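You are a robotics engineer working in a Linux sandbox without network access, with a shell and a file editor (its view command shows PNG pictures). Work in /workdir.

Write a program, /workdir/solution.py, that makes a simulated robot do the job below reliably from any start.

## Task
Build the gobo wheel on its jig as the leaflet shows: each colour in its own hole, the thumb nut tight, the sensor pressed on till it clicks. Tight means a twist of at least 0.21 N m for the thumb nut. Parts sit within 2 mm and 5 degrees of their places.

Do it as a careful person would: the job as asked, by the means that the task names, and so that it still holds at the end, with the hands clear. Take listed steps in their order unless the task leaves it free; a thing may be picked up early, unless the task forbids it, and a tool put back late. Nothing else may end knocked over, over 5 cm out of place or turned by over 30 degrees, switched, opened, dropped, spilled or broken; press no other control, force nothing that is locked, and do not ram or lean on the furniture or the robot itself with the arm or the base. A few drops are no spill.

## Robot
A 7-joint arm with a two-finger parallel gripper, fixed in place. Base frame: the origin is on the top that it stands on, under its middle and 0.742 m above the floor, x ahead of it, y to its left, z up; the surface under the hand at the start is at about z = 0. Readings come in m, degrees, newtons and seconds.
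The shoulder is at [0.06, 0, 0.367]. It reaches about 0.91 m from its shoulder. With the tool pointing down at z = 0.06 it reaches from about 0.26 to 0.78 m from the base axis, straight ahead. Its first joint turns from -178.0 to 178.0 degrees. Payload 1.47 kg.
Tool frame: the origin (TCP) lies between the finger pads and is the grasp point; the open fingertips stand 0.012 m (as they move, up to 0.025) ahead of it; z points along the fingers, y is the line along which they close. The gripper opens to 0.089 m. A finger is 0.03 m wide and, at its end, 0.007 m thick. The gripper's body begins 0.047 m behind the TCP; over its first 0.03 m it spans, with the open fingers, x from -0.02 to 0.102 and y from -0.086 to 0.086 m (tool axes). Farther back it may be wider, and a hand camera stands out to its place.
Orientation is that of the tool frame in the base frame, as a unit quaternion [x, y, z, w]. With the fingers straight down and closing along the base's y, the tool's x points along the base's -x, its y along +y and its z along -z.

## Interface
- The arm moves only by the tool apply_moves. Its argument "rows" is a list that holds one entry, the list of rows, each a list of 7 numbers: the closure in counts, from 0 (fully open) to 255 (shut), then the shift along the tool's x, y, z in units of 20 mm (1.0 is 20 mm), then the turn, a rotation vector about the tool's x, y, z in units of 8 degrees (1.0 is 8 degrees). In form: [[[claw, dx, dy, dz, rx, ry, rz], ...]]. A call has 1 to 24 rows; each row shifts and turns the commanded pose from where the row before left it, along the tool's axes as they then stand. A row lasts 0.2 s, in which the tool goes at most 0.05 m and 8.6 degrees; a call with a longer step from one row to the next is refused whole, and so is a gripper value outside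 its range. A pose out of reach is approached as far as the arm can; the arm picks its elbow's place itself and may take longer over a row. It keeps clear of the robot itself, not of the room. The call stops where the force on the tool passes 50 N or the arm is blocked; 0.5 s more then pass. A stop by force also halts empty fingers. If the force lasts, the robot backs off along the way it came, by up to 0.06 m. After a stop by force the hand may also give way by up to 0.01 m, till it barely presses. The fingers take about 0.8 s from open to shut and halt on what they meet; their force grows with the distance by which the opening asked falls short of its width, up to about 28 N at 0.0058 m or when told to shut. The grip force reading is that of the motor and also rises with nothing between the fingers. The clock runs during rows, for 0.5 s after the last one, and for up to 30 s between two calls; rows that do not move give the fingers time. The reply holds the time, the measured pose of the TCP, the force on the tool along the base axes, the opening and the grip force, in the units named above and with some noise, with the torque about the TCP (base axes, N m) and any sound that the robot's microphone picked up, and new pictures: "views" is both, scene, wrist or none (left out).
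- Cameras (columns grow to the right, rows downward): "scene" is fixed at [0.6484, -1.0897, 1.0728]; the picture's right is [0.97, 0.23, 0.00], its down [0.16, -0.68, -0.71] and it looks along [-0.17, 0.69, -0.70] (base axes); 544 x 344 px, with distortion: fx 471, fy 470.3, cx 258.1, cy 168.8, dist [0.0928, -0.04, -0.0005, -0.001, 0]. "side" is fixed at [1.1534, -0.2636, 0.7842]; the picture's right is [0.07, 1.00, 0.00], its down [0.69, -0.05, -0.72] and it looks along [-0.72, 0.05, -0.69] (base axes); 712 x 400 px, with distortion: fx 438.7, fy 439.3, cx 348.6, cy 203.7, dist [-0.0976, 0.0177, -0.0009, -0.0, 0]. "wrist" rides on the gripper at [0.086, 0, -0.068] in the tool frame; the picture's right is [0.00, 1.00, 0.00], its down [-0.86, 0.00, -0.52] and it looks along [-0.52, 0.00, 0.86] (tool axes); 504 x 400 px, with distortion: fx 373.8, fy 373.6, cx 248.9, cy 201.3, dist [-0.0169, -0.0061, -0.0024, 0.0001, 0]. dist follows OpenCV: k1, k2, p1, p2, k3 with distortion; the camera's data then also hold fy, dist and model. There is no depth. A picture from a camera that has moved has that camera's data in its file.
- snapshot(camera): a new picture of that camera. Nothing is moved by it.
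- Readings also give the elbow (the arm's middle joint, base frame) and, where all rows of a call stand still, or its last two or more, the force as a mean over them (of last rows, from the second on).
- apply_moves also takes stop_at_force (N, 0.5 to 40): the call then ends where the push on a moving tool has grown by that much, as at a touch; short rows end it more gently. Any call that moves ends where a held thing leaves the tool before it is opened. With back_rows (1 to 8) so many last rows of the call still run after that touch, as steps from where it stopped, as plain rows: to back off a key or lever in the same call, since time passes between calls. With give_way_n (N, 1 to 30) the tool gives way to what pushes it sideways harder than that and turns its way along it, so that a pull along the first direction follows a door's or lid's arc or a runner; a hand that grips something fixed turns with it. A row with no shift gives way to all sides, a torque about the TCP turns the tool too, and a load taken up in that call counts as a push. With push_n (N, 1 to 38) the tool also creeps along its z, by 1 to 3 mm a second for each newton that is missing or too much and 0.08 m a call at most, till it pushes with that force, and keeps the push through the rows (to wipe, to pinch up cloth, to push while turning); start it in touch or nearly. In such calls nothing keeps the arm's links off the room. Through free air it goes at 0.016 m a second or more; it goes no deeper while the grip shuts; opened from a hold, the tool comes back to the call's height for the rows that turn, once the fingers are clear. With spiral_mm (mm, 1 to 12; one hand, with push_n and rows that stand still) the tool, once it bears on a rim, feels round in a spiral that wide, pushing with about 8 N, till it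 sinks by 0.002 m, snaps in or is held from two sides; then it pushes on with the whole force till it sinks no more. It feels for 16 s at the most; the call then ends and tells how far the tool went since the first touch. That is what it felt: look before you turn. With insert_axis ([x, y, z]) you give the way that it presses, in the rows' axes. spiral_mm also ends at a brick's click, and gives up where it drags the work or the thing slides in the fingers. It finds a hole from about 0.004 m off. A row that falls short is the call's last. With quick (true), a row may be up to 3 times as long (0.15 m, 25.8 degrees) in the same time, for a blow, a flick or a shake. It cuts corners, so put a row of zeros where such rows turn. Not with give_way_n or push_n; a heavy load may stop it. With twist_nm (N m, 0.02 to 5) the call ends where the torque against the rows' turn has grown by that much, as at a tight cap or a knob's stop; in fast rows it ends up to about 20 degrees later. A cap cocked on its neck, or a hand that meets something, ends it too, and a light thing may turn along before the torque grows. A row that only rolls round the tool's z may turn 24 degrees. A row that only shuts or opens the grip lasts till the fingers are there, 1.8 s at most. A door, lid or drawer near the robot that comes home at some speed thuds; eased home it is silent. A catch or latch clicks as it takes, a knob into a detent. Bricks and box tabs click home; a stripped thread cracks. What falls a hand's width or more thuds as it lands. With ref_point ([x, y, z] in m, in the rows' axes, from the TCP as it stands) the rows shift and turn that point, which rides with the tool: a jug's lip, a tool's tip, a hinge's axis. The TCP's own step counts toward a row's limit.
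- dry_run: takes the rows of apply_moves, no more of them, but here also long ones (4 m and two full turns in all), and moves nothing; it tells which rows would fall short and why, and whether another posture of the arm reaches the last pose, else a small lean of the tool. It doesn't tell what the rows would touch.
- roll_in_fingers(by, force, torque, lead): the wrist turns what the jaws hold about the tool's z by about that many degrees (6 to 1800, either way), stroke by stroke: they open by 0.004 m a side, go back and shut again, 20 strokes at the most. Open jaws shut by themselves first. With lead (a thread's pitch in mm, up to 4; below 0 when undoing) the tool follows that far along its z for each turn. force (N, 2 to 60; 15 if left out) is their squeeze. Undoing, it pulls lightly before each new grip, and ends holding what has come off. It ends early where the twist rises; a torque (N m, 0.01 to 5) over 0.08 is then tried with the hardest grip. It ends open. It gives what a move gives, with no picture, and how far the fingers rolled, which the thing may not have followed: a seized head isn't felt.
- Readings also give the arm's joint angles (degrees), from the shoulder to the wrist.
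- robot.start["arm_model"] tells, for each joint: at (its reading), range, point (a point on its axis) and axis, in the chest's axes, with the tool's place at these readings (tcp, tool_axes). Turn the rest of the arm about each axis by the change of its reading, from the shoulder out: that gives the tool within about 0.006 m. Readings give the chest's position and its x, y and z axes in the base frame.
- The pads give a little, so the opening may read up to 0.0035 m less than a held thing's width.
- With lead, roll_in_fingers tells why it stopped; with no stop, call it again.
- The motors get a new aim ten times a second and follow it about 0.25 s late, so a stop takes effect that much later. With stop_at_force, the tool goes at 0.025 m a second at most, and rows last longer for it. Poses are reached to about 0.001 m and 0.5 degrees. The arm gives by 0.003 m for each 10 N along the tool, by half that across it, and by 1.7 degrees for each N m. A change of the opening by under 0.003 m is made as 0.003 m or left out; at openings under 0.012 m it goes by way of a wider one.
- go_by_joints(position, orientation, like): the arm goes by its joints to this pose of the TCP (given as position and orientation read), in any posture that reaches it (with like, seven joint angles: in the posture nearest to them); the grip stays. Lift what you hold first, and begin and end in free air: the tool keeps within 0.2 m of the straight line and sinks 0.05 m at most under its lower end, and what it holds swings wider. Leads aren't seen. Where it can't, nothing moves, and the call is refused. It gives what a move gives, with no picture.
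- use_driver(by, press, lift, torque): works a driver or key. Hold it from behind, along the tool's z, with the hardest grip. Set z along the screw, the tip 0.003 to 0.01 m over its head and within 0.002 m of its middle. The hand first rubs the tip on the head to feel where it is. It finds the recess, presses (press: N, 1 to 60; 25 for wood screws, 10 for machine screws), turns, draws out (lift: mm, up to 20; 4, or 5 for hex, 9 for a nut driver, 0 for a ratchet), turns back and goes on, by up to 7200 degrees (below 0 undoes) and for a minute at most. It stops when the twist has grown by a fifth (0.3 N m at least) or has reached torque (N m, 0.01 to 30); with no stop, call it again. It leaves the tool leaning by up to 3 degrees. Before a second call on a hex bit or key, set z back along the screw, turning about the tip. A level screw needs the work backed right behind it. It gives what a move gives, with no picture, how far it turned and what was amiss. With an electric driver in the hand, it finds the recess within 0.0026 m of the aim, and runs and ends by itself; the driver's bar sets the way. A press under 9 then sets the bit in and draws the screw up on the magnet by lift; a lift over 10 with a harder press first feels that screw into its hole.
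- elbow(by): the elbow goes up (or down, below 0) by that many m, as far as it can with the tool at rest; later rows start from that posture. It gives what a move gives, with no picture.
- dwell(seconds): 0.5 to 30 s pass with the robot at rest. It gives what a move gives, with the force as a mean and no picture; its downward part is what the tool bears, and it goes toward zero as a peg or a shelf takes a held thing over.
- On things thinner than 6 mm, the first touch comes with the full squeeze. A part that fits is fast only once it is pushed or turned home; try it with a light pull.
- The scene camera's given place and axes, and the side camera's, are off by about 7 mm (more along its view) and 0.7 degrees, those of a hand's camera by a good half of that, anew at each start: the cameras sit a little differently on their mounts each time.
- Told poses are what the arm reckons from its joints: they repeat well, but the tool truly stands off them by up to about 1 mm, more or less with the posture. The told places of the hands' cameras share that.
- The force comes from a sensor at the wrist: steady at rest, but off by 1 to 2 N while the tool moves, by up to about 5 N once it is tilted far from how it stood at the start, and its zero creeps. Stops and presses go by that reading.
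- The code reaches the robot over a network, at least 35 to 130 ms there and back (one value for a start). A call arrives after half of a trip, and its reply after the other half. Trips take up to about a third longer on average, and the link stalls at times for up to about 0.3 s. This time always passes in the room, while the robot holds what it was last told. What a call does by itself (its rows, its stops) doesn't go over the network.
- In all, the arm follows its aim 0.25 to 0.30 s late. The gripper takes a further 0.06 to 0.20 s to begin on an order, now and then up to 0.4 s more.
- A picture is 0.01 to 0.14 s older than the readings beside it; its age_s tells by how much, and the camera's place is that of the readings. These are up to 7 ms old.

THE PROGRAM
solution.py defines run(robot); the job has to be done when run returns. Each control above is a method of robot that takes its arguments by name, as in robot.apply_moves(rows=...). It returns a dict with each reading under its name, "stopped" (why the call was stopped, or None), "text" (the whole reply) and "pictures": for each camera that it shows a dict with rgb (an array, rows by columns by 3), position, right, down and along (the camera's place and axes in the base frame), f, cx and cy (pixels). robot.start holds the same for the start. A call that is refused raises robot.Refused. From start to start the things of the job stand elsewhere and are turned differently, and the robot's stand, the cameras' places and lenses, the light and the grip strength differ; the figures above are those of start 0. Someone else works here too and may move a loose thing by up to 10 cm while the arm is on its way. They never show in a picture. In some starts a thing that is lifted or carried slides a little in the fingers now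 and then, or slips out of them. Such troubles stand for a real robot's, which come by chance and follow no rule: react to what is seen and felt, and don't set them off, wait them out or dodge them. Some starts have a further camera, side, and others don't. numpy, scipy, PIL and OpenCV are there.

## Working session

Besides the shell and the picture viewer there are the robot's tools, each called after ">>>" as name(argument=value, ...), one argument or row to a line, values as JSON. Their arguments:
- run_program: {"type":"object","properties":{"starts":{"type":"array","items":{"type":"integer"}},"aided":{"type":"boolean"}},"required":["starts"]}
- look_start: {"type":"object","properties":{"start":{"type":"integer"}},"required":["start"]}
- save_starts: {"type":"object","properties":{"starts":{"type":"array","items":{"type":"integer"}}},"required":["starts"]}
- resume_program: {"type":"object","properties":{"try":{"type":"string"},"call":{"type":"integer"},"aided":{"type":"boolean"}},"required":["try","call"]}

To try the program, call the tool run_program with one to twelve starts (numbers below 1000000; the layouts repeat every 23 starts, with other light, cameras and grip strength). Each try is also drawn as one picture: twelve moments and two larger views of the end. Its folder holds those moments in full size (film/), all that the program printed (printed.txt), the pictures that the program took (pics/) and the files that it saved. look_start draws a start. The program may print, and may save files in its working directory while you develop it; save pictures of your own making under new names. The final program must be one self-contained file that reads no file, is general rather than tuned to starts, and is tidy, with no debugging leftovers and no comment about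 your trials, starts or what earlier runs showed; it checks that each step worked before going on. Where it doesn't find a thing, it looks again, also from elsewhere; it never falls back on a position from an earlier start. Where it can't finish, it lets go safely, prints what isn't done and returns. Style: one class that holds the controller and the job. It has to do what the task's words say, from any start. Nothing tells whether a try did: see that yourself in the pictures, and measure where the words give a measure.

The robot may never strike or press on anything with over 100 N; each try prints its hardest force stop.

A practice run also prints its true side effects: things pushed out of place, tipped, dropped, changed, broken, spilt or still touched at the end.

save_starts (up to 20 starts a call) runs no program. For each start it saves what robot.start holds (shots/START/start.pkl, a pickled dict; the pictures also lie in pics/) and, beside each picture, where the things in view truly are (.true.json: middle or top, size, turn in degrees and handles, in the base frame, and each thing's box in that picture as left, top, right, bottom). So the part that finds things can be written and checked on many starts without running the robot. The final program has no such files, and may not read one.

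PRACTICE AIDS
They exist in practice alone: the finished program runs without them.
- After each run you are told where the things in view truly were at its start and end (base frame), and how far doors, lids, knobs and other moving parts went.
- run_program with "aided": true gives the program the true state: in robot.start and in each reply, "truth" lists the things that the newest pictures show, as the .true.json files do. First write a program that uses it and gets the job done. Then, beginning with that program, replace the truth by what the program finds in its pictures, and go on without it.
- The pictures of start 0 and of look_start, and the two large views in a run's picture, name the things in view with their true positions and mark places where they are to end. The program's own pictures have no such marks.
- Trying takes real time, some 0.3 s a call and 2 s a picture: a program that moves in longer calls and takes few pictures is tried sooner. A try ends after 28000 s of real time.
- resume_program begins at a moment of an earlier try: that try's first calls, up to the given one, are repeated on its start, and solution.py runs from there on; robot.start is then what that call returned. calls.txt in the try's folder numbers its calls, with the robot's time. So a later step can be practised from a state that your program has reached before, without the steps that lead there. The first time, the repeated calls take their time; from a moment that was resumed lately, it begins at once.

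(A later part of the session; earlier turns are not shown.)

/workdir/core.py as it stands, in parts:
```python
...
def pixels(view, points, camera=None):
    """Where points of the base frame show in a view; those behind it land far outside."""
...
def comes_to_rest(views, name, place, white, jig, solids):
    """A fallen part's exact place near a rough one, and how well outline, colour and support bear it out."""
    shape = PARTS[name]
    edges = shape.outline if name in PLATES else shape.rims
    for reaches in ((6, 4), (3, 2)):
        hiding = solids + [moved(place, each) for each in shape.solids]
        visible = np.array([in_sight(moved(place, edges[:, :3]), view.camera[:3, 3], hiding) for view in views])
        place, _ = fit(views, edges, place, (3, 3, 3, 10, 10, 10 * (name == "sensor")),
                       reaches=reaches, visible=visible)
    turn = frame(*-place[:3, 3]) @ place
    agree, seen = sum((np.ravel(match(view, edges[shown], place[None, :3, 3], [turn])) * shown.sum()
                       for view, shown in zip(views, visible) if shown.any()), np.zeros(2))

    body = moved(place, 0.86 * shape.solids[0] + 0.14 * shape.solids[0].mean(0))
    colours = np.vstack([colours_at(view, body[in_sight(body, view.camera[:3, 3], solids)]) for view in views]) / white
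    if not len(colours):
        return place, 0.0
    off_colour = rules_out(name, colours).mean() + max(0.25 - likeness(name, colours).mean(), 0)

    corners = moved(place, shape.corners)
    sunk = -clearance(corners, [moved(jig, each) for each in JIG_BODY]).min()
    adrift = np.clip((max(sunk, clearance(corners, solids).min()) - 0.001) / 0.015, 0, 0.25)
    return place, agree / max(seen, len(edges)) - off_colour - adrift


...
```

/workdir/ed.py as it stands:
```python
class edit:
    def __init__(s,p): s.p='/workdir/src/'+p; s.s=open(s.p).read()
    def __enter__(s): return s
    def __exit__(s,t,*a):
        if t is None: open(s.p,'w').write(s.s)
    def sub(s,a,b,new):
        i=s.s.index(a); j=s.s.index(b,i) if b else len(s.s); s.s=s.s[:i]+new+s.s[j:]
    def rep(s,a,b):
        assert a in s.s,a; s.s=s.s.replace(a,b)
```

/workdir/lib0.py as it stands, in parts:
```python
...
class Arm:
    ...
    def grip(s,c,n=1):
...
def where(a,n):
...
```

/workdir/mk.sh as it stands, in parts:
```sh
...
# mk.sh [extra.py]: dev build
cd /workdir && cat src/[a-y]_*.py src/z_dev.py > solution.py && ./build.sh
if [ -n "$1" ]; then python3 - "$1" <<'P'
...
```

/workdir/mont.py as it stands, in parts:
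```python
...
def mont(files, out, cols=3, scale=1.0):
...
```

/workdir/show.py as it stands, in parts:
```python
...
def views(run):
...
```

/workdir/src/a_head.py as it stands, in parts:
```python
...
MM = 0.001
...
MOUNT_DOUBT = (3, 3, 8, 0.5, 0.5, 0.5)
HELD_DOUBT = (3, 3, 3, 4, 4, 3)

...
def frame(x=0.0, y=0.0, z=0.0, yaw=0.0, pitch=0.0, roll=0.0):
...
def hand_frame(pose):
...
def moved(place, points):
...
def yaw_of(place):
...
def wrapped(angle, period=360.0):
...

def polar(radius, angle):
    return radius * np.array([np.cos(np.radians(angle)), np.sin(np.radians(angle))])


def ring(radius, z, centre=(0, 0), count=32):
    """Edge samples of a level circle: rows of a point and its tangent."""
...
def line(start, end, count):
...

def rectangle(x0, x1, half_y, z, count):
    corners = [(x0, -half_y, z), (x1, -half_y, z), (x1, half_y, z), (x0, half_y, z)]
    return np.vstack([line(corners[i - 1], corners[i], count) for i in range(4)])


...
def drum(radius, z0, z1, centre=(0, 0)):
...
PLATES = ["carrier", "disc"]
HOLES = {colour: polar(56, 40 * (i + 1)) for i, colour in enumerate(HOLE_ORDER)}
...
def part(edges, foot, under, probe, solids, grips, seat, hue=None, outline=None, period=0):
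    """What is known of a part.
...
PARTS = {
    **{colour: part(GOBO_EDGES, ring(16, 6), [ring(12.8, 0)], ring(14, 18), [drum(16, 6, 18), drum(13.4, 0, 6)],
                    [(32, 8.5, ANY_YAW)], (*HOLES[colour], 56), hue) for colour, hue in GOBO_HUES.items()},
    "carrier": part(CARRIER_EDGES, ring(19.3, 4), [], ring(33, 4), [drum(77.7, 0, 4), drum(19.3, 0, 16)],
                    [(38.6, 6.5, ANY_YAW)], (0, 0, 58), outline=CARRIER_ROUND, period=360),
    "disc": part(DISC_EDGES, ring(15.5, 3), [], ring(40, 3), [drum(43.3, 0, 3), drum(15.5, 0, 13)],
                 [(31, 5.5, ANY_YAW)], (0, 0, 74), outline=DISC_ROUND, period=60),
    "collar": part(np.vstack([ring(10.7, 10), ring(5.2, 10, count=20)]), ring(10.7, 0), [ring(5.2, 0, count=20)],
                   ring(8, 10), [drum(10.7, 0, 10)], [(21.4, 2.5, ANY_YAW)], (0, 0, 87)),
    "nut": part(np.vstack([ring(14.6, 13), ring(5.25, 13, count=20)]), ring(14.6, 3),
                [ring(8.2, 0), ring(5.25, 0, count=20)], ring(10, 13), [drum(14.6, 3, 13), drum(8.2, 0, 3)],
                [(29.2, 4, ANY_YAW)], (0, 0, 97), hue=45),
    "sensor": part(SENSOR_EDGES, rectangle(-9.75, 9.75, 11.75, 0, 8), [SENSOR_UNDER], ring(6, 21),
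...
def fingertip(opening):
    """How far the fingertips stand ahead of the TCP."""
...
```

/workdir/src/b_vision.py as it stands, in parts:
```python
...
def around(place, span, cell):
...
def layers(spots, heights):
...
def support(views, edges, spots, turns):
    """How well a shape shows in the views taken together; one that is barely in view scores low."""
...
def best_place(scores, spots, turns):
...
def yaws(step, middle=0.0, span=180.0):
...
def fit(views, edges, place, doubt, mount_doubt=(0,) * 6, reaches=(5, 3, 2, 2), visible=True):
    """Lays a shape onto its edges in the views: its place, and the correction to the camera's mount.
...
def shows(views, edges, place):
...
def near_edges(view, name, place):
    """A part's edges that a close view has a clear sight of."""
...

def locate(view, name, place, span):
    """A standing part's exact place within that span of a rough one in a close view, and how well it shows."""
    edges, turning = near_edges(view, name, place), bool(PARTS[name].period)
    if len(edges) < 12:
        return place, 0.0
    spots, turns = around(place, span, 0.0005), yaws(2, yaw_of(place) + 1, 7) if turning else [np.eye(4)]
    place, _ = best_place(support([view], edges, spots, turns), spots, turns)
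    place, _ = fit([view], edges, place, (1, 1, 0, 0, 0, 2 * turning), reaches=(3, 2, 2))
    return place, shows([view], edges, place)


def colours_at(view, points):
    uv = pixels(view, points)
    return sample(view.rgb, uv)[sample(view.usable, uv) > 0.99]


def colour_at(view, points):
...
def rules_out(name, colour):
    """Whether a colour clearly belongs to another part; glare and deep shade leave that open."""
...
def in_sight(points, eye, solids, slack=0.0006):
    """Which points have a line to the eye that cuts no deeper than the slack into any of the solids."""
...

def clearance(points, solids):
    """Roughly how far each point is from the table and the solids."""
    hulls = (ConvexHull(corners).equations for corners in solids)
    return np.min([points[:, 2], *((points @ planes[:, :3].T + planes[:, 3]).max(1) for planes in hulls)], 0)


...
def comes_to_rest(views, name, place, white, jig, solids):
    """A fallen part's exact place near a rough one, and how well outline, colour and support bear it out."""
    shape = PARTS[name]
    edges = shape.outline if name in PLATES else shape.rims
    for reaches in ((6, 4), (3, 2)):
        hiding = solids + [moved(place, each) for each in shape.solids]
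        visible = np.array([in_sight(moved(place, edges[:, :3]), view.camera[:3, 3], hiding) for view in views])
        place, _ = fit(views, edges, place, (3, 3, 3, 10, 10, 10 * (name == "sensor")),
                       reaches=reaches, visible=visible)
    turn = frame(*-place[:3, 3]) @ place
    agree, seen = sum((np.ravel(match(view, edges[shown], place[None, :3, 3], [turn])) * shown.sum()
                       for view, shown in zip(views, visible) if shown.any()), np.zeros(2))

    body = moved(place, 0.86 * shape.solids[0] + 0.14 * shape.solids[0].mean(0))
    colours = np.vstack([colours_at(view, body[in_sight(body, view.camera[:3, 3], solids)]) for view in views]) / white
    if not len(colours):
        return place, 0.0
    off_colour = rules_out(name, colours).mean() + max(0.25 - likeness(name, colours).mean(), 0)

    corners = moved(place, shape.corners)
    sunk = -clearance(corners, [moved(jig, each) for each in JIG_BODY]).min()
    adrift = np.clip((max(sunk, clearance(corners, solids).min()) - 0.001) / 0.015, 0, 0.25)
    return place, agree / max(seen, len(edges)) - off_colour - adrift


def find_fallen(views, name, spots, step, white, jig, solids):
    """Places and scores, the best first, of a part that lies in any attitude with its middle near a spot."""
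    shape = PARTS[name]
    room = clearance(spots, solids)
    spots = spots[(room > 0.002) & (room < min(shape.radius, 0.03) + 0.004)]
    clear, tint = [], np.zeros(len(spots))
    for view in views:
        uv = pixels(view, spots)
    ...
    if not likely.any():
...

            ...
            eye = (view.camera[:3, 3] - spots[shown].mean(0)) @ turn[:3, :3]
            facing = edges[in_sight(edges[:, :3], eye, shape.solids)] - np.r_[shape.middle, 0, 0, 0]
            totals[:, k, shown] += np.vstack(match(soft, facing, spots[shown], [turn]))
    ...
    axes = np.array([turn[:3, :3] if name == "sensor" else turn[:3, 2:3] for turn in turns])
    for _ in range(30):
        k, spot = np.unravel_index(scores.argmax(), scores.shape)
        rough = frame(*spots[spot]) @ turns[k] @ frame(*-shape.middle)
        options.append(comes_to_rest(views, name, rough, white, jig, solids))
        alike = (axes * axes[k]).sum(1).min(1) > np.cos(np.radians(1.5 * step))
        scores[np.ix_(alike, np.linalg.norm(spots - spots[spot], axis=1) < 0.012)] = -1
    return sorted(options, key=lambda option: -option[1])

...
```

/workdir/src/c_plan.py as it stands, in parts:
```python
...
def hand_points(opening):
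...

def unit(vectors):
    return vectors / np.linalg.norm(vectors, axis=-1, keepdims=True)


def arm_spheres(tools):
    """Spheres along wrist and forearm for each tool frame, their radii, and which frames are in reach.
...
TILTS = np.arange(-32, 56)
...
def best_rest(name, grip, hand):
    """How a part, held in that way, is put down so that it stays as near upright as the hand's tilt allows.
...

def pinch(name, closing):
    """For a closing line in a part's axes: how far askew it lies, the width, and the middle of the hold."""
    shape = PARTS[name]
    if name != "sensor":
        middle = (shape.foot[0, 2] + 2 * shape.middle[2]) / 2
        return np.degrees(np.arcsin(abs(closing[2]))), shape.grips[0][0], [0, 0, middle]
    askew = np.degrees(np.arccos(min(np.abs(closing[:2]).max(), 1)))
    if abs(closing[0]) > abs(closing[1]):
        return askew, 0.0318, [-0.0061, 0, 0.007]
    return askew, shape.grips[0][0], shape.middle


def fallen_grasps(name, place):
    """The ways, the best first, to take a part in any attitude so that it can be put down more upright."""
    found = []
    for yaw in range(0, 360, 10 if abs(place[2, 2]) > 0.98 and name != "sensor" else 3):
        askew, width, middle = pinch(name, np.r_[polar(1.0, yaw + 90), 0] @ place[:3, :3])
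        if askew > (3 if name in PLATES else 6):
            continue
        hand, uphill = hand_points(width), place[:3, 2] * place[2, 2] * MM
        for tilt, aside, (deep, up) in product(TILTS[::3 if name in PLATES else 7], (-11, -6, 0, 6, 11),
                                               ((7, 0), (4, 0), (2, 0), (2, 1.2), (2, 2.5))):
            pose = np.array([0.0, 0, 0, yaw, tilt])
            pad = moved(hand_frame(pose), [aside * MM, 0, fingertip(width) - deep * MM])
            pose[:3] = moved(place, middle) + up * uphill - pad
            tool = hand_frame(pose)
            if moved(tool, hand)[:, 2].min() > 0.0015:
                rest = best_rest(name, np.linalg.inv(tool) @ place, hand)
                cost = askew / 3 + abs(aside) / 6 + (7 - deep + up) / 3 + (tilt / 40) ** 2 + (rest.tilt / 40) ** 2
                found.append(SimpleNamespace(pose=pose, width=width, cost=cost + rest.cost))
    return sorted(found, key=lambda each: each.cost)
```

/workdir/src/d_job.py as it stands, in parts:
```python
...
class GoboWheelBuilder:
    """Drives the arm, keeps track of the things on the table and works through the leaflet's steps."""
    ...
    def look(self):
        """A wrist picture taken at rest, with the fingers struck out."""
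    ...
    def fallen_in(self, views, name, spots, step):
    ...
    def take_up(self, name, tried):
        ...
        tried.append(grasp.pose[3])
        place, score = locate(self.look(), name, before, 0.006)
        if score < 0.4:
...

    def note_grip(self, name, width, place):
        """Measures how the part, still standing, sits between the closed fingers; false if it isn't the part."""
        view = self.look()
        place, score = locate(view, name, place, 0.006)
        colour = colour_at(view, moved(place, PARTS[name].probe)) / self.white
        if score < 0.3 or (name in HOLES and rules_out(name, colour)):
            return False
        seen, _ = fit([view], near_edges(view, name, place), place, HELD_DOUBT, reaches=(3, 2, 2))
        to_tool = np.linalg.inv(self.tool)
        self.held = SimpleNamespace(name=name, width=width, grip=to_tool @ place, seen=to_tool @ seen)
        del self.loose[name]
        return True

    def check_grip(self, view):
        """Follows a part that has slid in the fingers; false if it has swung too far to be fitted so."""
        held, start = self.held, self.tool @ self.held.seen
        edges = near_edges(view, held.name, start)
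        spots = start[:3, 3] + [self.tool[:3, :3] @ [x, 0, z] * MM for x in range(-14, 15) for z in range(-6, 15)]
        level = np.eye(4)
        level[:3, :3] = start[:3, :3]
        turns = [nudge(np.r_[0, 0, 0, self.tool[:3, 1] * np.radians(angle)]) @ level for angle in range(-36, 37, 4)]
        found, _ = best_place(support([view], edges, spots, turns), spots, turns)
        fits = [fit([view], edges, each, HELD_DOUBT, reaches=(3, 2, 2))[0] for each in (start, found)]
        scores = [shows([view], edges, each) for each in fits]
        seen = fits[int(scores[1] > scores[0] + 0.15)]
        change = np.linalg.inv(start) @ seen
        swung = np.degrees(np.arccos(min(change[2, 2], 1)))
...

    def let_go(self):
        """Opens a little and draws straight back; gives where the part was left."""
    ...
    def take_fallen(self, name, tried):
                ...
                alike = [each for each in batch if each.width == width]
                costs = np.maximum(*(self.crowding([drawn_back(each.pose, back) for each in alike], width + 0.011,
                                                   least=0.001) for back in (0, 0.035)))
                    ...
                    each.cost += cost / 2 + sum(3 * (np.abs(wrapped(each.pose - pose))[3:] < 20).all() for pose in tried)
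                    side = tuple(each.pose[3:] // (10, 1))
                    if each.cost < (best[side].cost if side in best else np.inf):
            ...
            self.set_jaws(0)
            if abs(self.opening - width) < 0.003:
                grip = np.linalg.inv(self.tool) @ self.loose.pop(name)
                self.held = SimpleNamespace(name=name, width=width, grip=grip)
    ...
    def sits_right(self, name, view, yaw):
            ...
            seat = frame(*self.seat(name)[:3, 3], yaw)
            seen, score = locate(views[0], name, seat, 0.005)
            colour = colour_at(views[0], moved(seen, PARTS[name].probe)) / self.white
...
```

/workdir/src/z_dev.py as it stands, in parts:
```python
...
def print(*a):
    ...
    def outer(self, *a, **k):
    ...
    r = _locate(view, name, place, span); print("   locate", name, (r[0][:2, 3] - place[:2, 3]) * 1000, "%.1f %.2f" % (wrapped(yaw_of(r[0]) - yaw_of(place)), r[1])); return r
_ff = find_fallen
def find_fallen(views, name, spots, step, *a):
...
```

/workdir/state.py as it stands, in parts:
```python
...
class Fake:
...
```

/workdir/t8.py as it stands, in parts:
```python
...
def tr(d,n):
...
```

View /workdir/v/a.png

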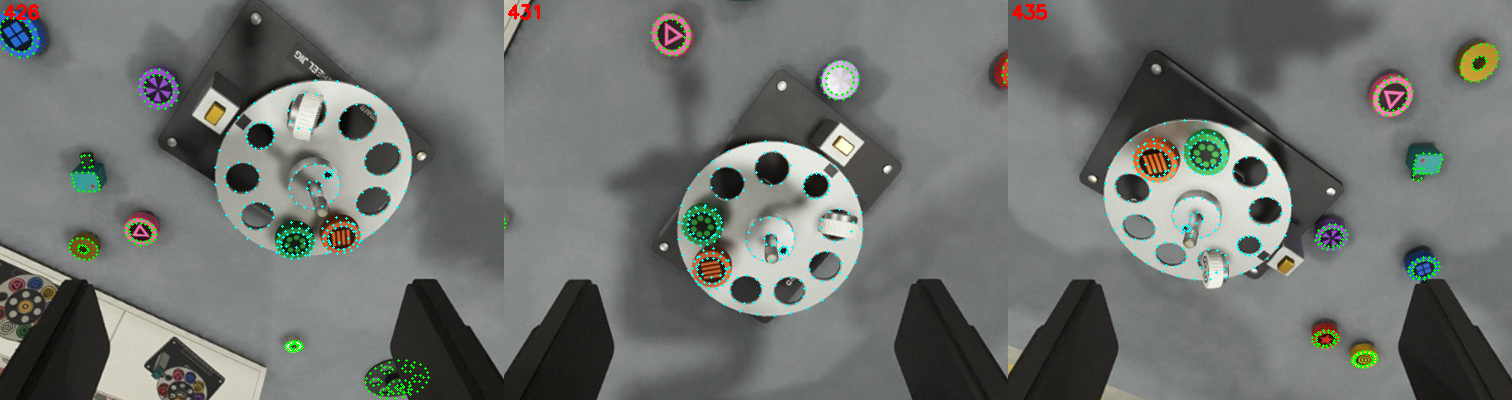

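```bash
cd /workdir && python3 crop.py 2 015_start13:1640:1653 015_start2:1925:1945; grep "DROPPED\|fallen\|recover\|LOST" runs/015_start13/trace.txt | sed 's/> \(0\.[0-9]*\) <[^>]*t\([0-9]*\)\.[0-9]> \(-\?0\.[0-9]*\).*/> \1 (t\2 \3)/' | cut -c1-110 | grep -v " 3 30"; grep -h "check_grip" runs/015_start*/trace.txt | grep "False\|0.0195\|0.0235" | cut -c1-110
```

```text
   DROPPED carrier 98.3 [ 0.457  -0.2496  0.1463]
   fallen carrier 3 15 <456.6 -249.0 58.5 y0.0 t0.4> 0.76 (t12 0.24)
 197.8 take_fallen carrier [(456.4 -248.8 93.4 y300.0 t1.0 tw-28)] -> True  cpu30.1
   fallen carrier 3 15 <580.4 -20.0 0.1 y0.0 t0.2> 0.87 (t15 0.10)
 254.6 recover carrier -> None  cpu84.0
   DROPPED green 331.5 [ 0.4371 -0.3027  0.1049]
   fallen green 3 15 <443.4 -290.2 62.4 y-0.0 t0.8> 0.83 (t177 0.59)
 409.8 take_fallen green [(434.6 -293.4 96.0 y20.0 t-4.0 tw58)] -> True  cpu20.5
   fallen green 3 15 <639.8 -219.9 0.7 y-0.0 t1.2> 0.86 (t151 0.58)
 459.1 recover green -> None  cpu52.8
   DROPPED red 529.1 [ 0.452  -0.1382  0.1295]
   fallen red 3 15 <465.4 -89.3 0.4 y0.0 t0.4> 0.91 (t150 0.64)
 569.4 recover red -> None  cpu17.3
   DROPPED disc 748.5 [ 0.4579 -0.2488  0.1458]
   fallen disc 3 15 <456.5 -248.9 74.6 y-0.0 t0.1> 0.54 (t51 0.06)
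 849.9 take_fallen disc [(456.1 -248.8 108.1 y350.0 t1.0 tw22)] -> True  cpu45.7
   fallen disc 3 15 <659.8 -199.4 0.7 y-0.0 t0.2> 0.77 (t30 0.01)
 911.8 recover disc -> None  cpu93.9
   DROPPED collar 978.5 [ 0.4576 -0.2501  0.1434]
   fallen collar 3 15 <492.1 -214.4 76.4 y1.7 t9.9> 0.95 (t170 0.95)
1046.7 take_fallen collar [(493.9 -212.2 106.9 y50.0 t-4.0 tw76)] -> True  cpu7.0
   fallen collar 3 15 <620.9 -199.5 0.5 y30.2 t1.1> 0.93 (t178 0.92)
1102.3 recover collar -> None  cpu36.9
   DROPPED nut 1151.7 [ 0.4552 -0.1235  0.1451]
   fallen nut 3 15 <444.7 -74.9 0.9 y0.0 t0.8> 0.86 (t162 0.35)
1194.6 recover nut -> None  cpu12.3
   DROPPED sensor 1408.7 [ 0.3944 -0.1883  0.1451]
   fallen sensor 3 15 <266.6 -70.4 12.4 y-39.9 t87.9> 0.61 (t92 0.44)
1474.3 take_fallen sensor [(275.9 -49.3 30.9 y51.0 t-25.0 tw64)] -> True  cpu0.6
   fallen sensor 3 15 <538.3 -39.5 -0.0 y-94.9 t0.7> 0.64 (t179 0.44)
1532.8 recover sensor -> None  cpu34.6
1559.4 check_grip view -> False {name=sensor width=0.0195 grip=<0.1 -7.0 49.3 y90.6 t150.3> seen=<1.5 -6.3 48.
1590.3 check_grip view -> False {name=sensor width=0.0195 grip=<-1.4 -4.0 50.4 y89.5 t150.4> seen=<-0.0 -3.5 4
1621.1 check_grip view -> False {name=sensor width=0.0195 grip=<-3.5 -3.9 53.4 y91.0 t149.9> seen=<-2.0 -4.0 5
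1652.1 check_grip view -> False {name=sensor width=0.0195 grip=<0.1 -4.4 49.9 y92.5 t150.4> seen=<1.4 -4.8 49.
1683.6 check_grip view -> False {name=sensor width=0.0195 grip=<0.5 -4.6 48.6 y91.4 t150.5> seen=<1.9 -4.6 47.
1953.6 check_grip view -> True {name=sensor width=0.0195 grip=<-0.2 1.1 37.1 y90.0 t179.7> seen=<0.5 0.7 35.8 
1957.3 check_grip view -> True {name=sensor width=0.0195 grip=<-0.2 1.1 37.1 y90.0 t179.7> seen=<0.5 0.7 35.8 
```

View /workdir/v/a.png

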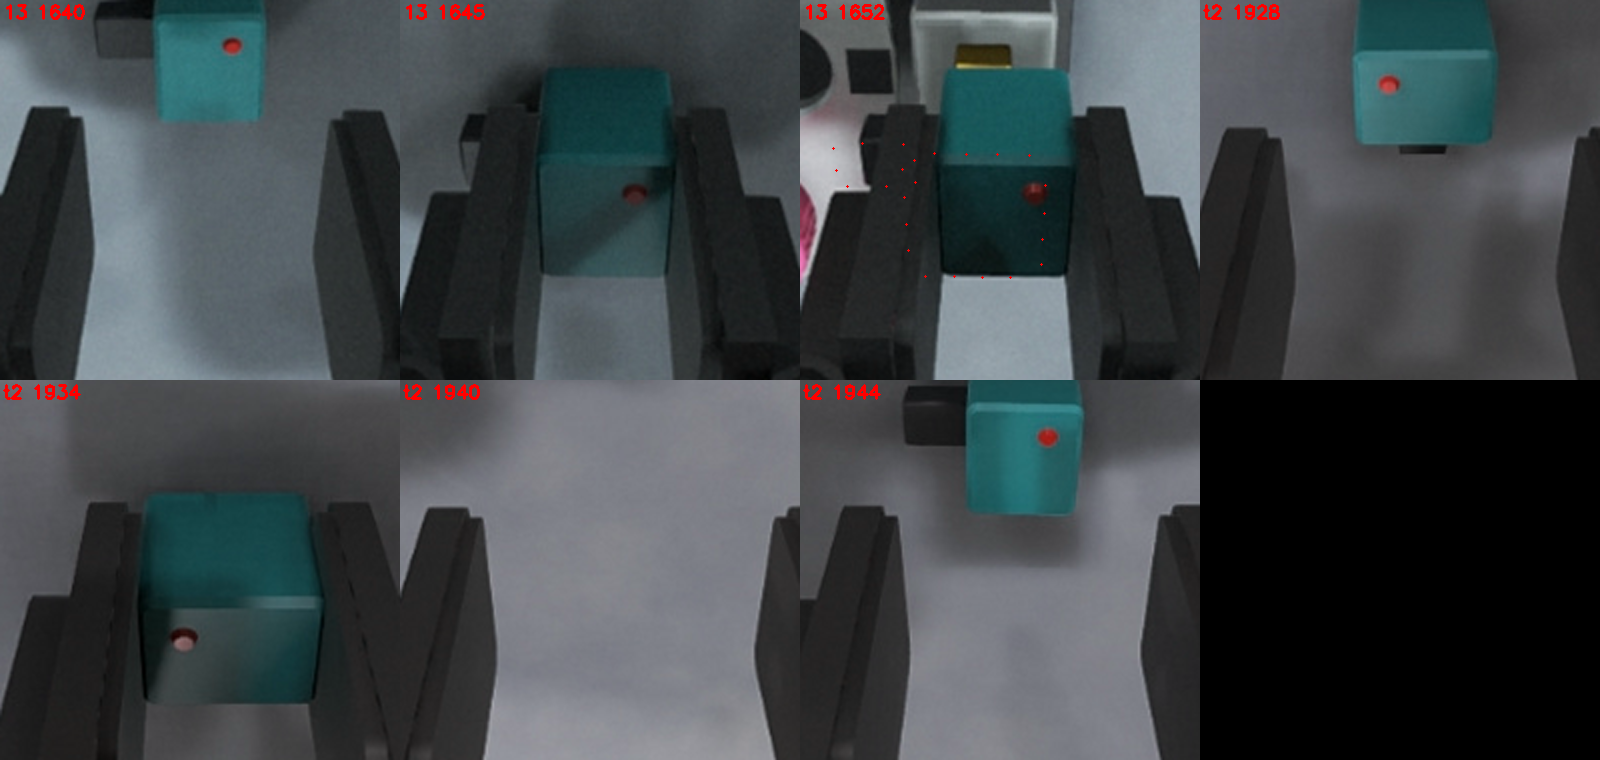

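```bash
cd /workdir && python3 - <<'P'
from ed import *
with edit('a_head.py') as e:
    e.rep('''def rectangle(''','''def flank(radius, z0, z1):
    """Upright lines all round a drum, of which those seen in profile are its outline."""
    return np.vstack([line((*polar(radius, angle), z0), (*polar(radius, angle), z1), 9) for angle in range(0, 360, 15)])


def rectangle(''')
    e.rep("[ring(12.8, 0)], ring(14, 18), [drum(16, 6, 18), drum(13.4, 0, 6)],\n                    [(32","[ring(12.8, 0), flank(16.3, 6, 18)], ring(14, 18),\n                    [drum(16, 6, 18), drum(13.4, 0, 6)], [(32")
    e.rep("(*HOLES[colour], 56), hue) for colour","(*HOLES[colour], 56), hue)\n       for colour")
    e.rep("ring(10.7, 0), [ring(5.2, 0, count=20)],\n                   ring(8, 10), [drum(10.7, 0, 10)], [(21.4","ring(10.7, 0),\n                   [ring(5.2, 0, count=20), flank(10.7, 0, 10)], ring(8, 10), [drum(10.7, 0, 10)],\n                   [(21.4")
    e.rep("ring(5.25, 0, count=20)], ring(10, 13), [drum(14.6, 3, 13), drum(8.2, 0, 3)],\n                [(29.2","ring(5.25, 0, count=20), flank(14.8, 3, 13)], ring(10, 13),\n                [drum(14.6, 3, 13), drum(8.2, 0, 3)], [(29.2")
with edit('b_vision.py') as e:
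    e.rep('''def clearance(''','''def seen_from(name, edges, eye):
    """Which of a part's edge samples show from an eye, given in the part's frame."""
    shown = in_sight(edges[:, :3], eye, PARTS[name].solids)
    if name == "sensor":
        return shown
    in_profile = np.abs(unit(edges[:, :2]) @ unit(eye[:2])) < 0.135
    return shown & ((edges[:, 5] == 0) | (in_profile & (abs(unit(eye)[2]) < 0.8)))


def clearance(''')
    e.rep('''        hiding = solids + [moved(place, each) for each in shape.solids]
        visible = np.array([in_sight(moved(place, edges[:, :3]), view.camera[:3, 3], hiding) for view in views])
''','''        visible = np.array([seen_from(name, edges, moved(np.linalg.inv(place), eye)) for eye in eyes])
        for shown, eye in zip(visible, eyes):
            shown[shown] = in_sight(moved(place, edges[shown, :3]), eye, solids)
''')
    e.rep('''    edges = shape.outline if name in PLATES else shape.rims
''','''    edges, eyes = shape.outline if name in PLATES else shape.rims, [view.camera[:3, 3] for view in views]
''')
    e.rep("edges[in_sight(edges[:, :3], eye, shape.solids)]","edges[seen_from(name, edges, eye)]")
    e.rep('''def colours_at(''','''def locate_held(view, name, place, tool, slides, pivots):
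    """A held part's place, and how well it shows, if it can only have slid or pivoted that much between the pads."""
    edges = near_edges(view, name, place)
    pads = frame(*moved(place, PARTS[name].middle) - tool[:3, 3]) @ tool
    inner = np.linalg.inv(pads) @ place
    edges = np.c_[moved(inner, edges[:, :3]), edges[:, 3:] @ inner[:3, :3].T]
    spots = moved(pads, [(x * MM, 0, z * MM) for x, z in slides])
    turns = [frame(*-tool[:3, 3]) @ tool @ frame(pitch=angle) for angle in pivots]
    shifted, _ = best_place(support([view], edges, spots, turns), spots, turns)
    places = [fit([view], edges, each, HELD_DOUBT, reaches=(3, 2, 2))[0] for each in (pads, shifted)]
    scores = [shows([view], edges, each) for each in places]
    best = int(scores[1] > scores[0] + 0.15)
    return places[best] @ inner, scores[best]


def colours_at(''')
    e.rep("def locate_held(view, name, place, tool, slides, pivots):\n    \"\"\"A held part's place, and how well it shows, if it can only have slid or pivoted that much between the pads.","def locate_held(view, name, place, tool):\n    \"\"\"A held part's place, and how well it shows; between the pads it can only slide and pivot.")
    e.rep("for x, z in slides])","for x in range(-12, 13) for z in range(-6, 13)])")
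    e.rep("for angle in pivots]","for angle in range(-32, 33, 4)]")
    e.sub("def locate(view","def locate_held",'''def locate(view, name, place, spots):
    """A standing part's exact place near one of the spots in a close view, and how well it shows."""
    edges, turning = near_edges(view, name, place), bool(PARTS[name].period)
    if len(edges) < 12:
        return place, 0.0
    turns = yaws(2, yaw_of(place) + 1, 7) if turning else [np.eye(4)]
    place, _ = best_place(support([view], edges, spots, turns), spots, turns)
    place, _ = fit([view], edges, place, (1, 1, 0, 0, 0, 2 * turning), reaches=(3, 2, 2))
    return place, shows([view], edges, place)


''')
with edit('a_head.py') as e:
    e.rep("HELD_DOUBT = (3, 3, 3, 4, 4, 3)","HELD_DOUBT = (3, 0.3, 3, 0.3, 4, 1)")
    e.rep('''def polar(''','''def unit(vectors):
    return vectors / np.linalg.norm(vectors, axis=-1, keepdims=True)


def polar(''')
with edit('c_plan.py') as e:
    e.sub("def unit(","def arm_spheres","")
    e.sub("def pinch(",None,'''def pinch(name, closing):
    """For a closing line in a part's axes: how far askew it lies, the width, and the middle of the hold."""
    shape, (x, y, z) = PARTS[name], np.abs(closing)
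    if z > 0.7 and name not in PLATES:
        square, width, middle = z, 2 * shape.middle[2], shape.middle
    elif name != "sensor":
        square, width, middle = np.hypot(x, y), shape.grips[0][0], shape.middle + [0, 0, shape.foot[0, 2] / 2]
    elif x > y:
        square, width, middle = x, np.ptp(shape.corners[:, 0]), [-0.0061, 0, 0.007]
    else:
        square, width, middle = y, shape.grips[0][0], shape.middle
    return np.degrees(np.arccos(min(square, 1))), width, middle


def fallen_grasps(name, place):
    """The ways, the best first, to take a part in any attitude so that it can be put down more upright."""
    found, own_axis = [], place[:2, int(np.hypot(*place[:2, 0]) < 0.7) if name == "sensor" else 2]
    for yaw in np.degrees(np.arctan2(*own_axis[::-1])) + np.arange(0, 360, 10):
        askew, width, middle = pinch(name, np.r_[polar(1.0, yaw + 90), 0] @ place[:3, :3])
        if askew > (4 if name in PLATES else 15 if name == "sensor" else 35):
            continue
        hand, uphill = hand_points(width), place[:3, 2] * place[2, 2] * MM
        depths = [(7, 0), (4.5, 0)] + [(2, 0), (2, 1.2), (2, 2.5)] * int(askew < 8)
        asides = (0,) if name in PLATES else (-11, -6, 0, 6, 11)
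        for tilt, aside, (deep, up) in product(TILTS[::3 if name in PLATES else 7], asides, depths):
            pose = np.array([0.0, 0, 0, yaw, tilt])
            pad = moved(hand_frame(pose), [aside * MM, 0, fingertip(width) - deep * MM])
            pose[:3] = moved(place, middle) + up * uphill - pad
            tool = hand_frame(pose)
            if moved(tool, hand)[:, 2].min() > 0.0015:
                rest = best_rest(name, np.linalg.inv(tool) @ place, hand)
                cost = askew / 3 + abs(aside) / 6 + (7 - deep + up) / 3 + (tilt / 40) ** 2 + (rest.tilt / 40) ** 2
                found.append(SimpleNamespace(pose=pose, width=width, cost=cost + rest.cost))
    return sorted(found, key=lambda each: each.cost)
''')
with edit('d_job.py') as e:
    e.rep("width + 0.011","width + 0.009")
    e.rep("side = tuple(each.pose[3:] // (10, 1))","side = tuple(each.pose[3:])")
    e.rep("abs(self.opening - width) < 0.003:\n                grip","abs(self.opening - width - 0.001) < 0.004:\n                grip")
    e.rep("locate(self.look(), name, before, 0.006)","locate(self.look(), name, before, around(before, 0.006, 0.0005))")
    e.rep("locate(views[0], name, seat, 0.005)","locate(views[0], name, seat, around(seat, 0.005, 0.0005))")
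    e.sub("    def note_grip(","    def let_go",'''    def note_grip(self, name, width, place):
        """Measures how the part, still standing, sits between the closed fingers; false if it isn't the part."""
        view, to_tool, along, across = self.look(), np.linalg.inv(self.tool), *self.tool[:3, :2].T * [1, 1, 0]
        spot = place[:3, 3] - across * moved(to_tool, place[:3, 3])[1]
        place, score = locate(view, name, place, spot + np.outer(np.arange(-6, 6.1, 0.5), unit(along)) * MM)
        colour = colour_at(view, moved(place, PARTS[name].probe)) / self.white
        if score < 0.3 or (name in HOLES and rules_out(name, colour)):
            return False
        if name == "sensor":
            squared = yaw_of(place) - wrapped(yaw_of(place) - yaw_of(self.tool), 90)
            place = frame(*place[:3, 3] - across * moved(to_tool, place[:3, 3])[1], squared)
        seen, _ = locate_held(view, name, place, self.tool)
        self.held = SimpleNamespace(name=name, width=width, grip=to_tool @ place, seen=to_tool @ seen)
        del self.loose[name]
        return True

    def check_grip(self, view):
        """Follows a part that has slid in the fingers; false if it has swung too far to be fitted so."""
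        held = self.held
        seen = np.linalg.inv(self.tool) @ locate_held(view, held.name, self.tool @ held.seen, self.tool)[0]
        change = np.linalg.inv(held.seen) @ seen
        if np.linalg.norm(change[:3, 3]) > 0.0012 or change[2, 2] < np.cos(np.radians(3)):
            held.grip, held.seen = seen @ np.linalg.inv(held.seen) @ held.grip, seen
        return abs(held.grip[2, 2]) > np.cos(np.radians(8))

''')
with edit('z_dev.py') as e:
    e.rep("_ff = find_fallen",'''_lh = locate_held
def locate_held(view, name, place, tool):
    r = _lh(view, name, place, tool); print("   HELD", name, (r[0][:3, 3] - place[:3, 3]) @ tool[:3, :3] * 1000, "%.1f %.2f" % (np.degrees(np.arccos(min(1, r[0][:3, 2] @ place[:3, 2]))), r[1])); return r
_ff = find_fallen''')
P
cat > t16.py <<'P'
from t8 import *
from state import Fake
import re,glob
def sets(runs):
    out=[]
    for run in runs:
        V=views(run); T=np.array([d['t'] for d,v in V])
        for l in open(f'runs/{run}/trace.txt'):
            w=l.split()
            if w[0] in('DROPPED','LOST'):
                i=np.searchsorted(T,float(w[2])); out.append((run,w[1],30,V[i:i+3],np.array([float(x) for x in re.findall(r'-?\d+\.\d*',l.split('[')[1])])))
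            if len(w)>2 and w[1]=='examine':
                i=np.searchsorted(T,float(w[0])+.01); out.append((run,w[2],15,V[i-3:i],np.array([float(x) for x in re.findall(r'-?\d+\.\d*',l.split('[')[1].split(']')[0])])))
    return out
def mid(n,p): return moved(p,PARTS[n].middle+[-.0062*(n=='sensor'),0,0])
def one(k):
    run,n,step,dv,c=S[k]; cv2.setNumThreads(1); d=dv[-1][0]
    b=GoboWheelBuilder(Fake())
    for key in ('jig','leaflet','loose','fitted','white'): setattr(b,key,d[key])
    spots=layers(around(frame(*c),.17,.004),np.arange(.005,.125,.004)) if step==30 else layers(around(frame(*c),.01,.002),c[2]+np.arange(-.01,.011,.002))
    t=next((tr(x,n) for x,v in dv if tr(x,n)),dict(centre=[9,9,9],tilt=-1)); t0=time.process_time()
    O=b.fallen_in([v for _,v in dv],n,spots,step)
    def desc(o): return "e%.0f t%.0f s%.2f"%(min(999,np.linalg.norm(mid(n,o[0])-t['centre'])*1000),np.degrees(np.arccos(np.clip(o[0][2,2],-1,1))),o[1])
    if not O: return f"{k} {n} none"
    other=[o for o in O if np.linalg.norm(mid(n,o[0])-mid(n,O[0][0]))>(.025 if step==30 else .008) or step==15 and o[0][:3,2]@O[0][0][:3,2]<.8]
    return f"{k} {run[9:]} {n} {step} tilt{t['tilt']} | {desc(O[0])} | {desc(other[0]) if other else ''} | {time.process_time()-t0:.0f}s"
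S=sets(sys.argv[1].split(','))
if __name__=='__main__':
    from multiprocessing import Pool
    for r in Pool(2).imap(one,[k for k in range(len(S)) if len(sys.argv)<3 or S[k][1] in sys.argv[2:] or str(k) in sys.argv[2:]]): print(r,flush=True)
P
OMP_NUM_THREADS=1 timeout 560 python3 t16.py 015_start0,015_start2,015_start12 white blue yellow nut collar
```

```text
(no output)
```

```bash
cd /workdir; ls -la runs/015_start*/log.pkl; pkill -f t16.py; sed -i 's/^from t8 import \*/import cv2; cv2.setNumThreads(0)\nfrom t8 import */' t16.py; sed -i 's/ cv2.setNumThreads(1);//' t16.py; time OMP_NUM_THREADS=1 timeout 400 python3 t16.py 015_start0,015_start2,015_start12 white blue yellow nut collar
```

```text
-rw-r--r-- 1 agent agent  6862807 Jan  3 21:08 runs/015_start0/log.pkl
-rw-r--r-- 1 agent agent  5180543 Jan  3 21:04 runs/015_start12/log.pkl
-rw-r--r-- 1 agent agent 11565432 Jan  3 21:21 runs/015_start13/log.pkl
-rw-r--r-- 1 agent agent 11499042 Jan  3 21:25 runs/015_start2/log.pkl
3 0 white 30 tilt72 | e125 t32 s-0.03 | e111 t37 s-0.20 | 15s
4 0 white 15 tilt72 | e307 t46 s0.12 | e311 t93 s0.12 | 5s
5 0 white 15 tilt72 | e121 t89 s0.09 | e119 t96 s-0.07 | 4s
6 0 white 15 tilt72 | e404 t104 s0.22 | e391 t104 s0.21 | 5s
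7 0 white 15 tilt72 | e542 t59 s0.19 | e533 t93 s0.13 | 5s
8 0 white 15 tilt72 | e779 t65 s0.18 | e766 t79 s0.15 | 5s
9 white none
10 0 white 15 tilt72 | e781 t108 s0.17 | e767 t96 s0.09 | 5s
11 0 white 15 tilt72 | e729 t157 s0.06 | e754 t78 s0.03 | 4s
12 0 white 15 tilt72 | e736 t109 s0.17 | e748 t89 s0.17 | 4s
13 0 white 15 tilt72 | e749 t90 s0.12 | e749 t70 s0.09 | 4s
14 0 white 15 tilt72 | e451 t128 s0.16 | e436 t124 s0.15 | 4s
27 2 blue 30 tilt148 | e1 t150 s0.58 | e25 t26 s-0.35 | 11s
28 2 blue 15 tilt148 | e0 t150 s0.52 | e4 t32 s0.43 | 5s
29 2 blue 15 tilt90 | e1 t90 s0.53 | e7 t89 s0.44 | 5s
30 2 blue 30 tilt90 | e1 t92 s0.65 | e142 t113 s0.33 | 8s
31 2 blue 15 tilt90 | e1 t90 s0.54 | e6 t89 s0.44 | 5s
32 2 blue 15 tilt0 | e1 t1 s0.63 | e7 t150 s0.48 | 5s
35 2 collar 30 tilt0 | e109 t159 s0.44 | e2 t5 s0.43 | 10s
36 2 collar 15 tilt0 | e1 t179 s0.65 | e1 t1 s0.61 | 4s
37 2 nut 30 tilt0 | e66 t151 s0.47 | e1 t3 s0.46 | 10s
38 2 nut 15 tilt0 | e1 t1 s0.42 | e3 t156 s0.38 | 5s
39 2 nut 15 tilt0 | e1 t7 s0.45 | e2 t167 s0.32 | 5s
48 12 blue 30 tilt180 | e0 t3 s0.62 | e75 t65 s0.27 | 9s
49 12 blue 15 tilt180 | e1 t179 s0.55 | e9 t144 s0.31 | 5s
50 12 blue 15 tilt0 | e1 t1 s0.63 | e7 t150 s0.51 | 5s
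51 12 yellow 30 tilt27 | e2 t32 s0.71 |  | 9s
52 12 yellow 15 tilt27 | e2 t28 s0.74 | e7 t155 s0.55 | 4s
real	1m42.182s
user	2m56.196s
sys	0m4.866s
```

```bash
cd /workdir && python3 - <<'P'
from ed import *
with edit('b_vision.py') as e:
    e.rep("max(seen, len(edges))","max(seen, 1.5 * len(shape.outline))")
P
cat > t17.py <<'P'
import sys; k=int(sys.argv[2])
from t16 import *
import core
run,n,step,dv,c=S[k]; d=dv[-1][0]
b=GoboWheelBuilder(Fake())
for key in ('jig','leaflet','loose','fitted','white'): setattr(b,key,d[key])
t=tr(dv[0][0],n); c0=np.array(t['centre']); vs=[v for _,v in dv]
ctr=core.comes_to_rest; R=[]
def spy(views,name,place,*a):
    r=ctr(views,name,place,*a); R.append((place,r)); return r
core.comes_to_rest=spy
O=b.fallen_in(vs,n,layers(around(frame(*c),.17,.004),np.arange(.005,.125,.004)),30)
print([(tuple((mid(n,p)*1000).round().astype(int).tolist()),round(float(r[1]),2)) for p,r in R])
O=b.fallen_in(vs,n,layers(around(frame(*c0),.006,.002),c0[2]+np.arange(-.006,.007,.002)),15)
print([(round(np.linalg.norm(mid(n,p)-c0)*1000),round(np.degrees(np.arccos(p[2,2]))),round(float(s),2)) for p,s in O[:6]])
ims=[]
for v in vs:
    p=O[0][0]; E=PARTS[n].rims; E=E[seen_from(n,E,moved(np.linalg.inv(p),v.camera[:3,3]))]
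    u=pixels(v,c0[None])[0].round().astype(int); im=cv2.resize(bgr(v)[u[1]-40:u[1]+40,u[0]-40:u[0]+40],None,fx=5,fy=5,interpolation=cv2.INTER_CUBIC)
    for q in pixels(v,moved(p,E[:,:3])): cv2.circle(im,tuple(((q-u+40.5)*5).astype(int).tolist()),1,(0,0,255),-1)
    ims.append(im)
mont(ims,'v/a.png',3,1)
P
python3 t17.py 015_start0 3
```

```text
[((579, -53, 21), -0.39), ((511, -185, 21), -0.11), ((583, -57, 21), -0.16), ((511, -185, 21), 0.12), ((579, -53, 21), -0.4), ((431, -45, 77), -0.3), ((515, -185, 21), 0.06), ((391, -45, 77), -0.48), ((575, -57, 21), -0.39), ((579, -53, 21), -0.69), ((431, -45, 77), -0.07), ((391, -45, 77), -0.08), ((511, -185, 21), -0.29), ((431, -45, 77), -0.63), ((431, -49, 77), -0.24), ((583, -57, 21), -0.45), ((511, -185, 21), -0.18), ((391, -45, 77), -0.66), ((395, -45, 77), -0.34), ((431, -49, 77), -0.4), ((395, -45, 77), -0.29), ((579, -57, 33), -0.4), ((395, -45, 77), -0.54), ((511, -185, 21), -0.35), ((391, -45, 77), -0.59), ((431, -45, 77), -0.19), ((579, -53, 21), -0.72), ((511, -181, 33), -0.05), ((431, -49, 77), -0.58), ((427, -45, 77), -0.29)]
[(1, 72, 0.56), (1, 74, 0.53), (4, 97, 0.42), (9, 164, 0.37), (9, 152, 0.37), (5, 1, 0.36)]
```

View /workdir/v/a.png

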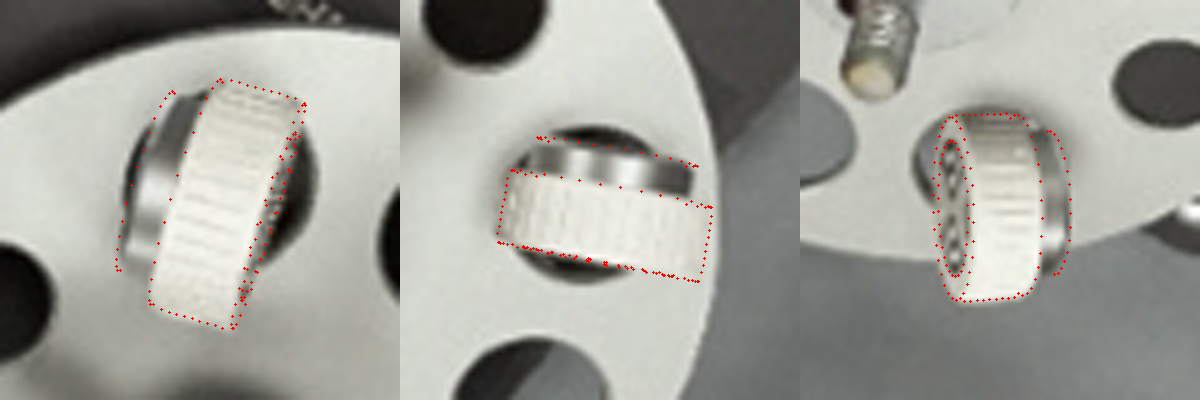

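```bash
cd /workdir && python3 - <<'P'
from ed import *
with edit('b_vision.py') as e:
    e.rep('''    spots = spots[(room > 0.002) & (room < min(shape.radius, 0.03) + 0.004)]
''','''    in_hole = (np.abs(np.linalg.norm(spots[:, :2] - jig[:2, 3], axis=1) - 0.056) < 0.008) & (spots[:, 2] < 0.074)
    least = np.where(in_hole, 0.001, shape.middle[2] - 0.0025)
    spots = spots[(room > least) & (room < min(shape.radius, 0.03) + 0.004)]
''')
    e.rep('''    for _ in range(30):
        k, spot = np.unravel_index(scores.argmax(), scores.shape)
''','''    for _ in range(36):
        k, spot = np.unravel_index(scores.argmax(), scores.shape)
''')
    e.rep('''        scores[np.ix_(alike, np.linalg.norm(spots - spots[spot], axis=1) < 0.012)] = -1
''','''        nearby = np.linalg.norm(spots - spots[spot], axis=1)
        scores[:, nearby < 0.025] *= 0.93
        scores[np.ix_(alike, nearby < 0.008)] = -1
''')
P
OMP_NUM_THREADS=1 timeout 570 python3 t16.py 015_start0,015_start2,015_start12,015_start13 | awk '!($3=="white" && $4==15 && $9<"s0.25")'
```

```text
0 0 carrier 30 tilt3 | e1 t3 s0.90 | e154 t15 s0.02 | 23s
1 0 carrier 15 tilt3 | e1 t3 s0.87 | e9 t8 s0.09 | 5s
2 0 carrier 15 tilt0 | e1 t0 s0.85 | e10 t10 s0.07 | 5s
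3 0 white 30 tilt72 | e40 t154 s0.55 | e78 t132 s0.46 | 14s
6 0 white 15 tilt72 | e391 t104 s0.25 | e400 t104 s0.23 | 5s
9 white none
15 2 carrier 30 tilt9 | e1 t9 s0.87 | e32 t30 s0.13 | 21s
16 2 carrier 15 tilt9 | e1 t10 s0.86 | e12 t20 s0.21 | 5s
17 2 carrier 15 tilt0 | e1 t0 s0.92 | e9 t10 s0.06 | 5s
18 2 orange 30 tilt19 | e1 t19 s0.92 | e100 t152 s0.25 | 10s
19 2 orange 15 tilt19 | e1 t20 s0.90 | e7 t163 s0.75 | 5s
20 2 orange 15 tilt0 | e1 t1 s0.92 | e7 t152 s0.65 | 28s
21 2 red 30 tilt0 | e1 t2 s0.92 | e28 t66 s0.34 | 29s
22 2 red 15 tilt0 | e1 t2 s0.90 | e7 t151 s0.65 | 6s
23 2 red 15 tilt0 | e1 t0 s0.92 | e7 t150 s0.65 | 6s
```

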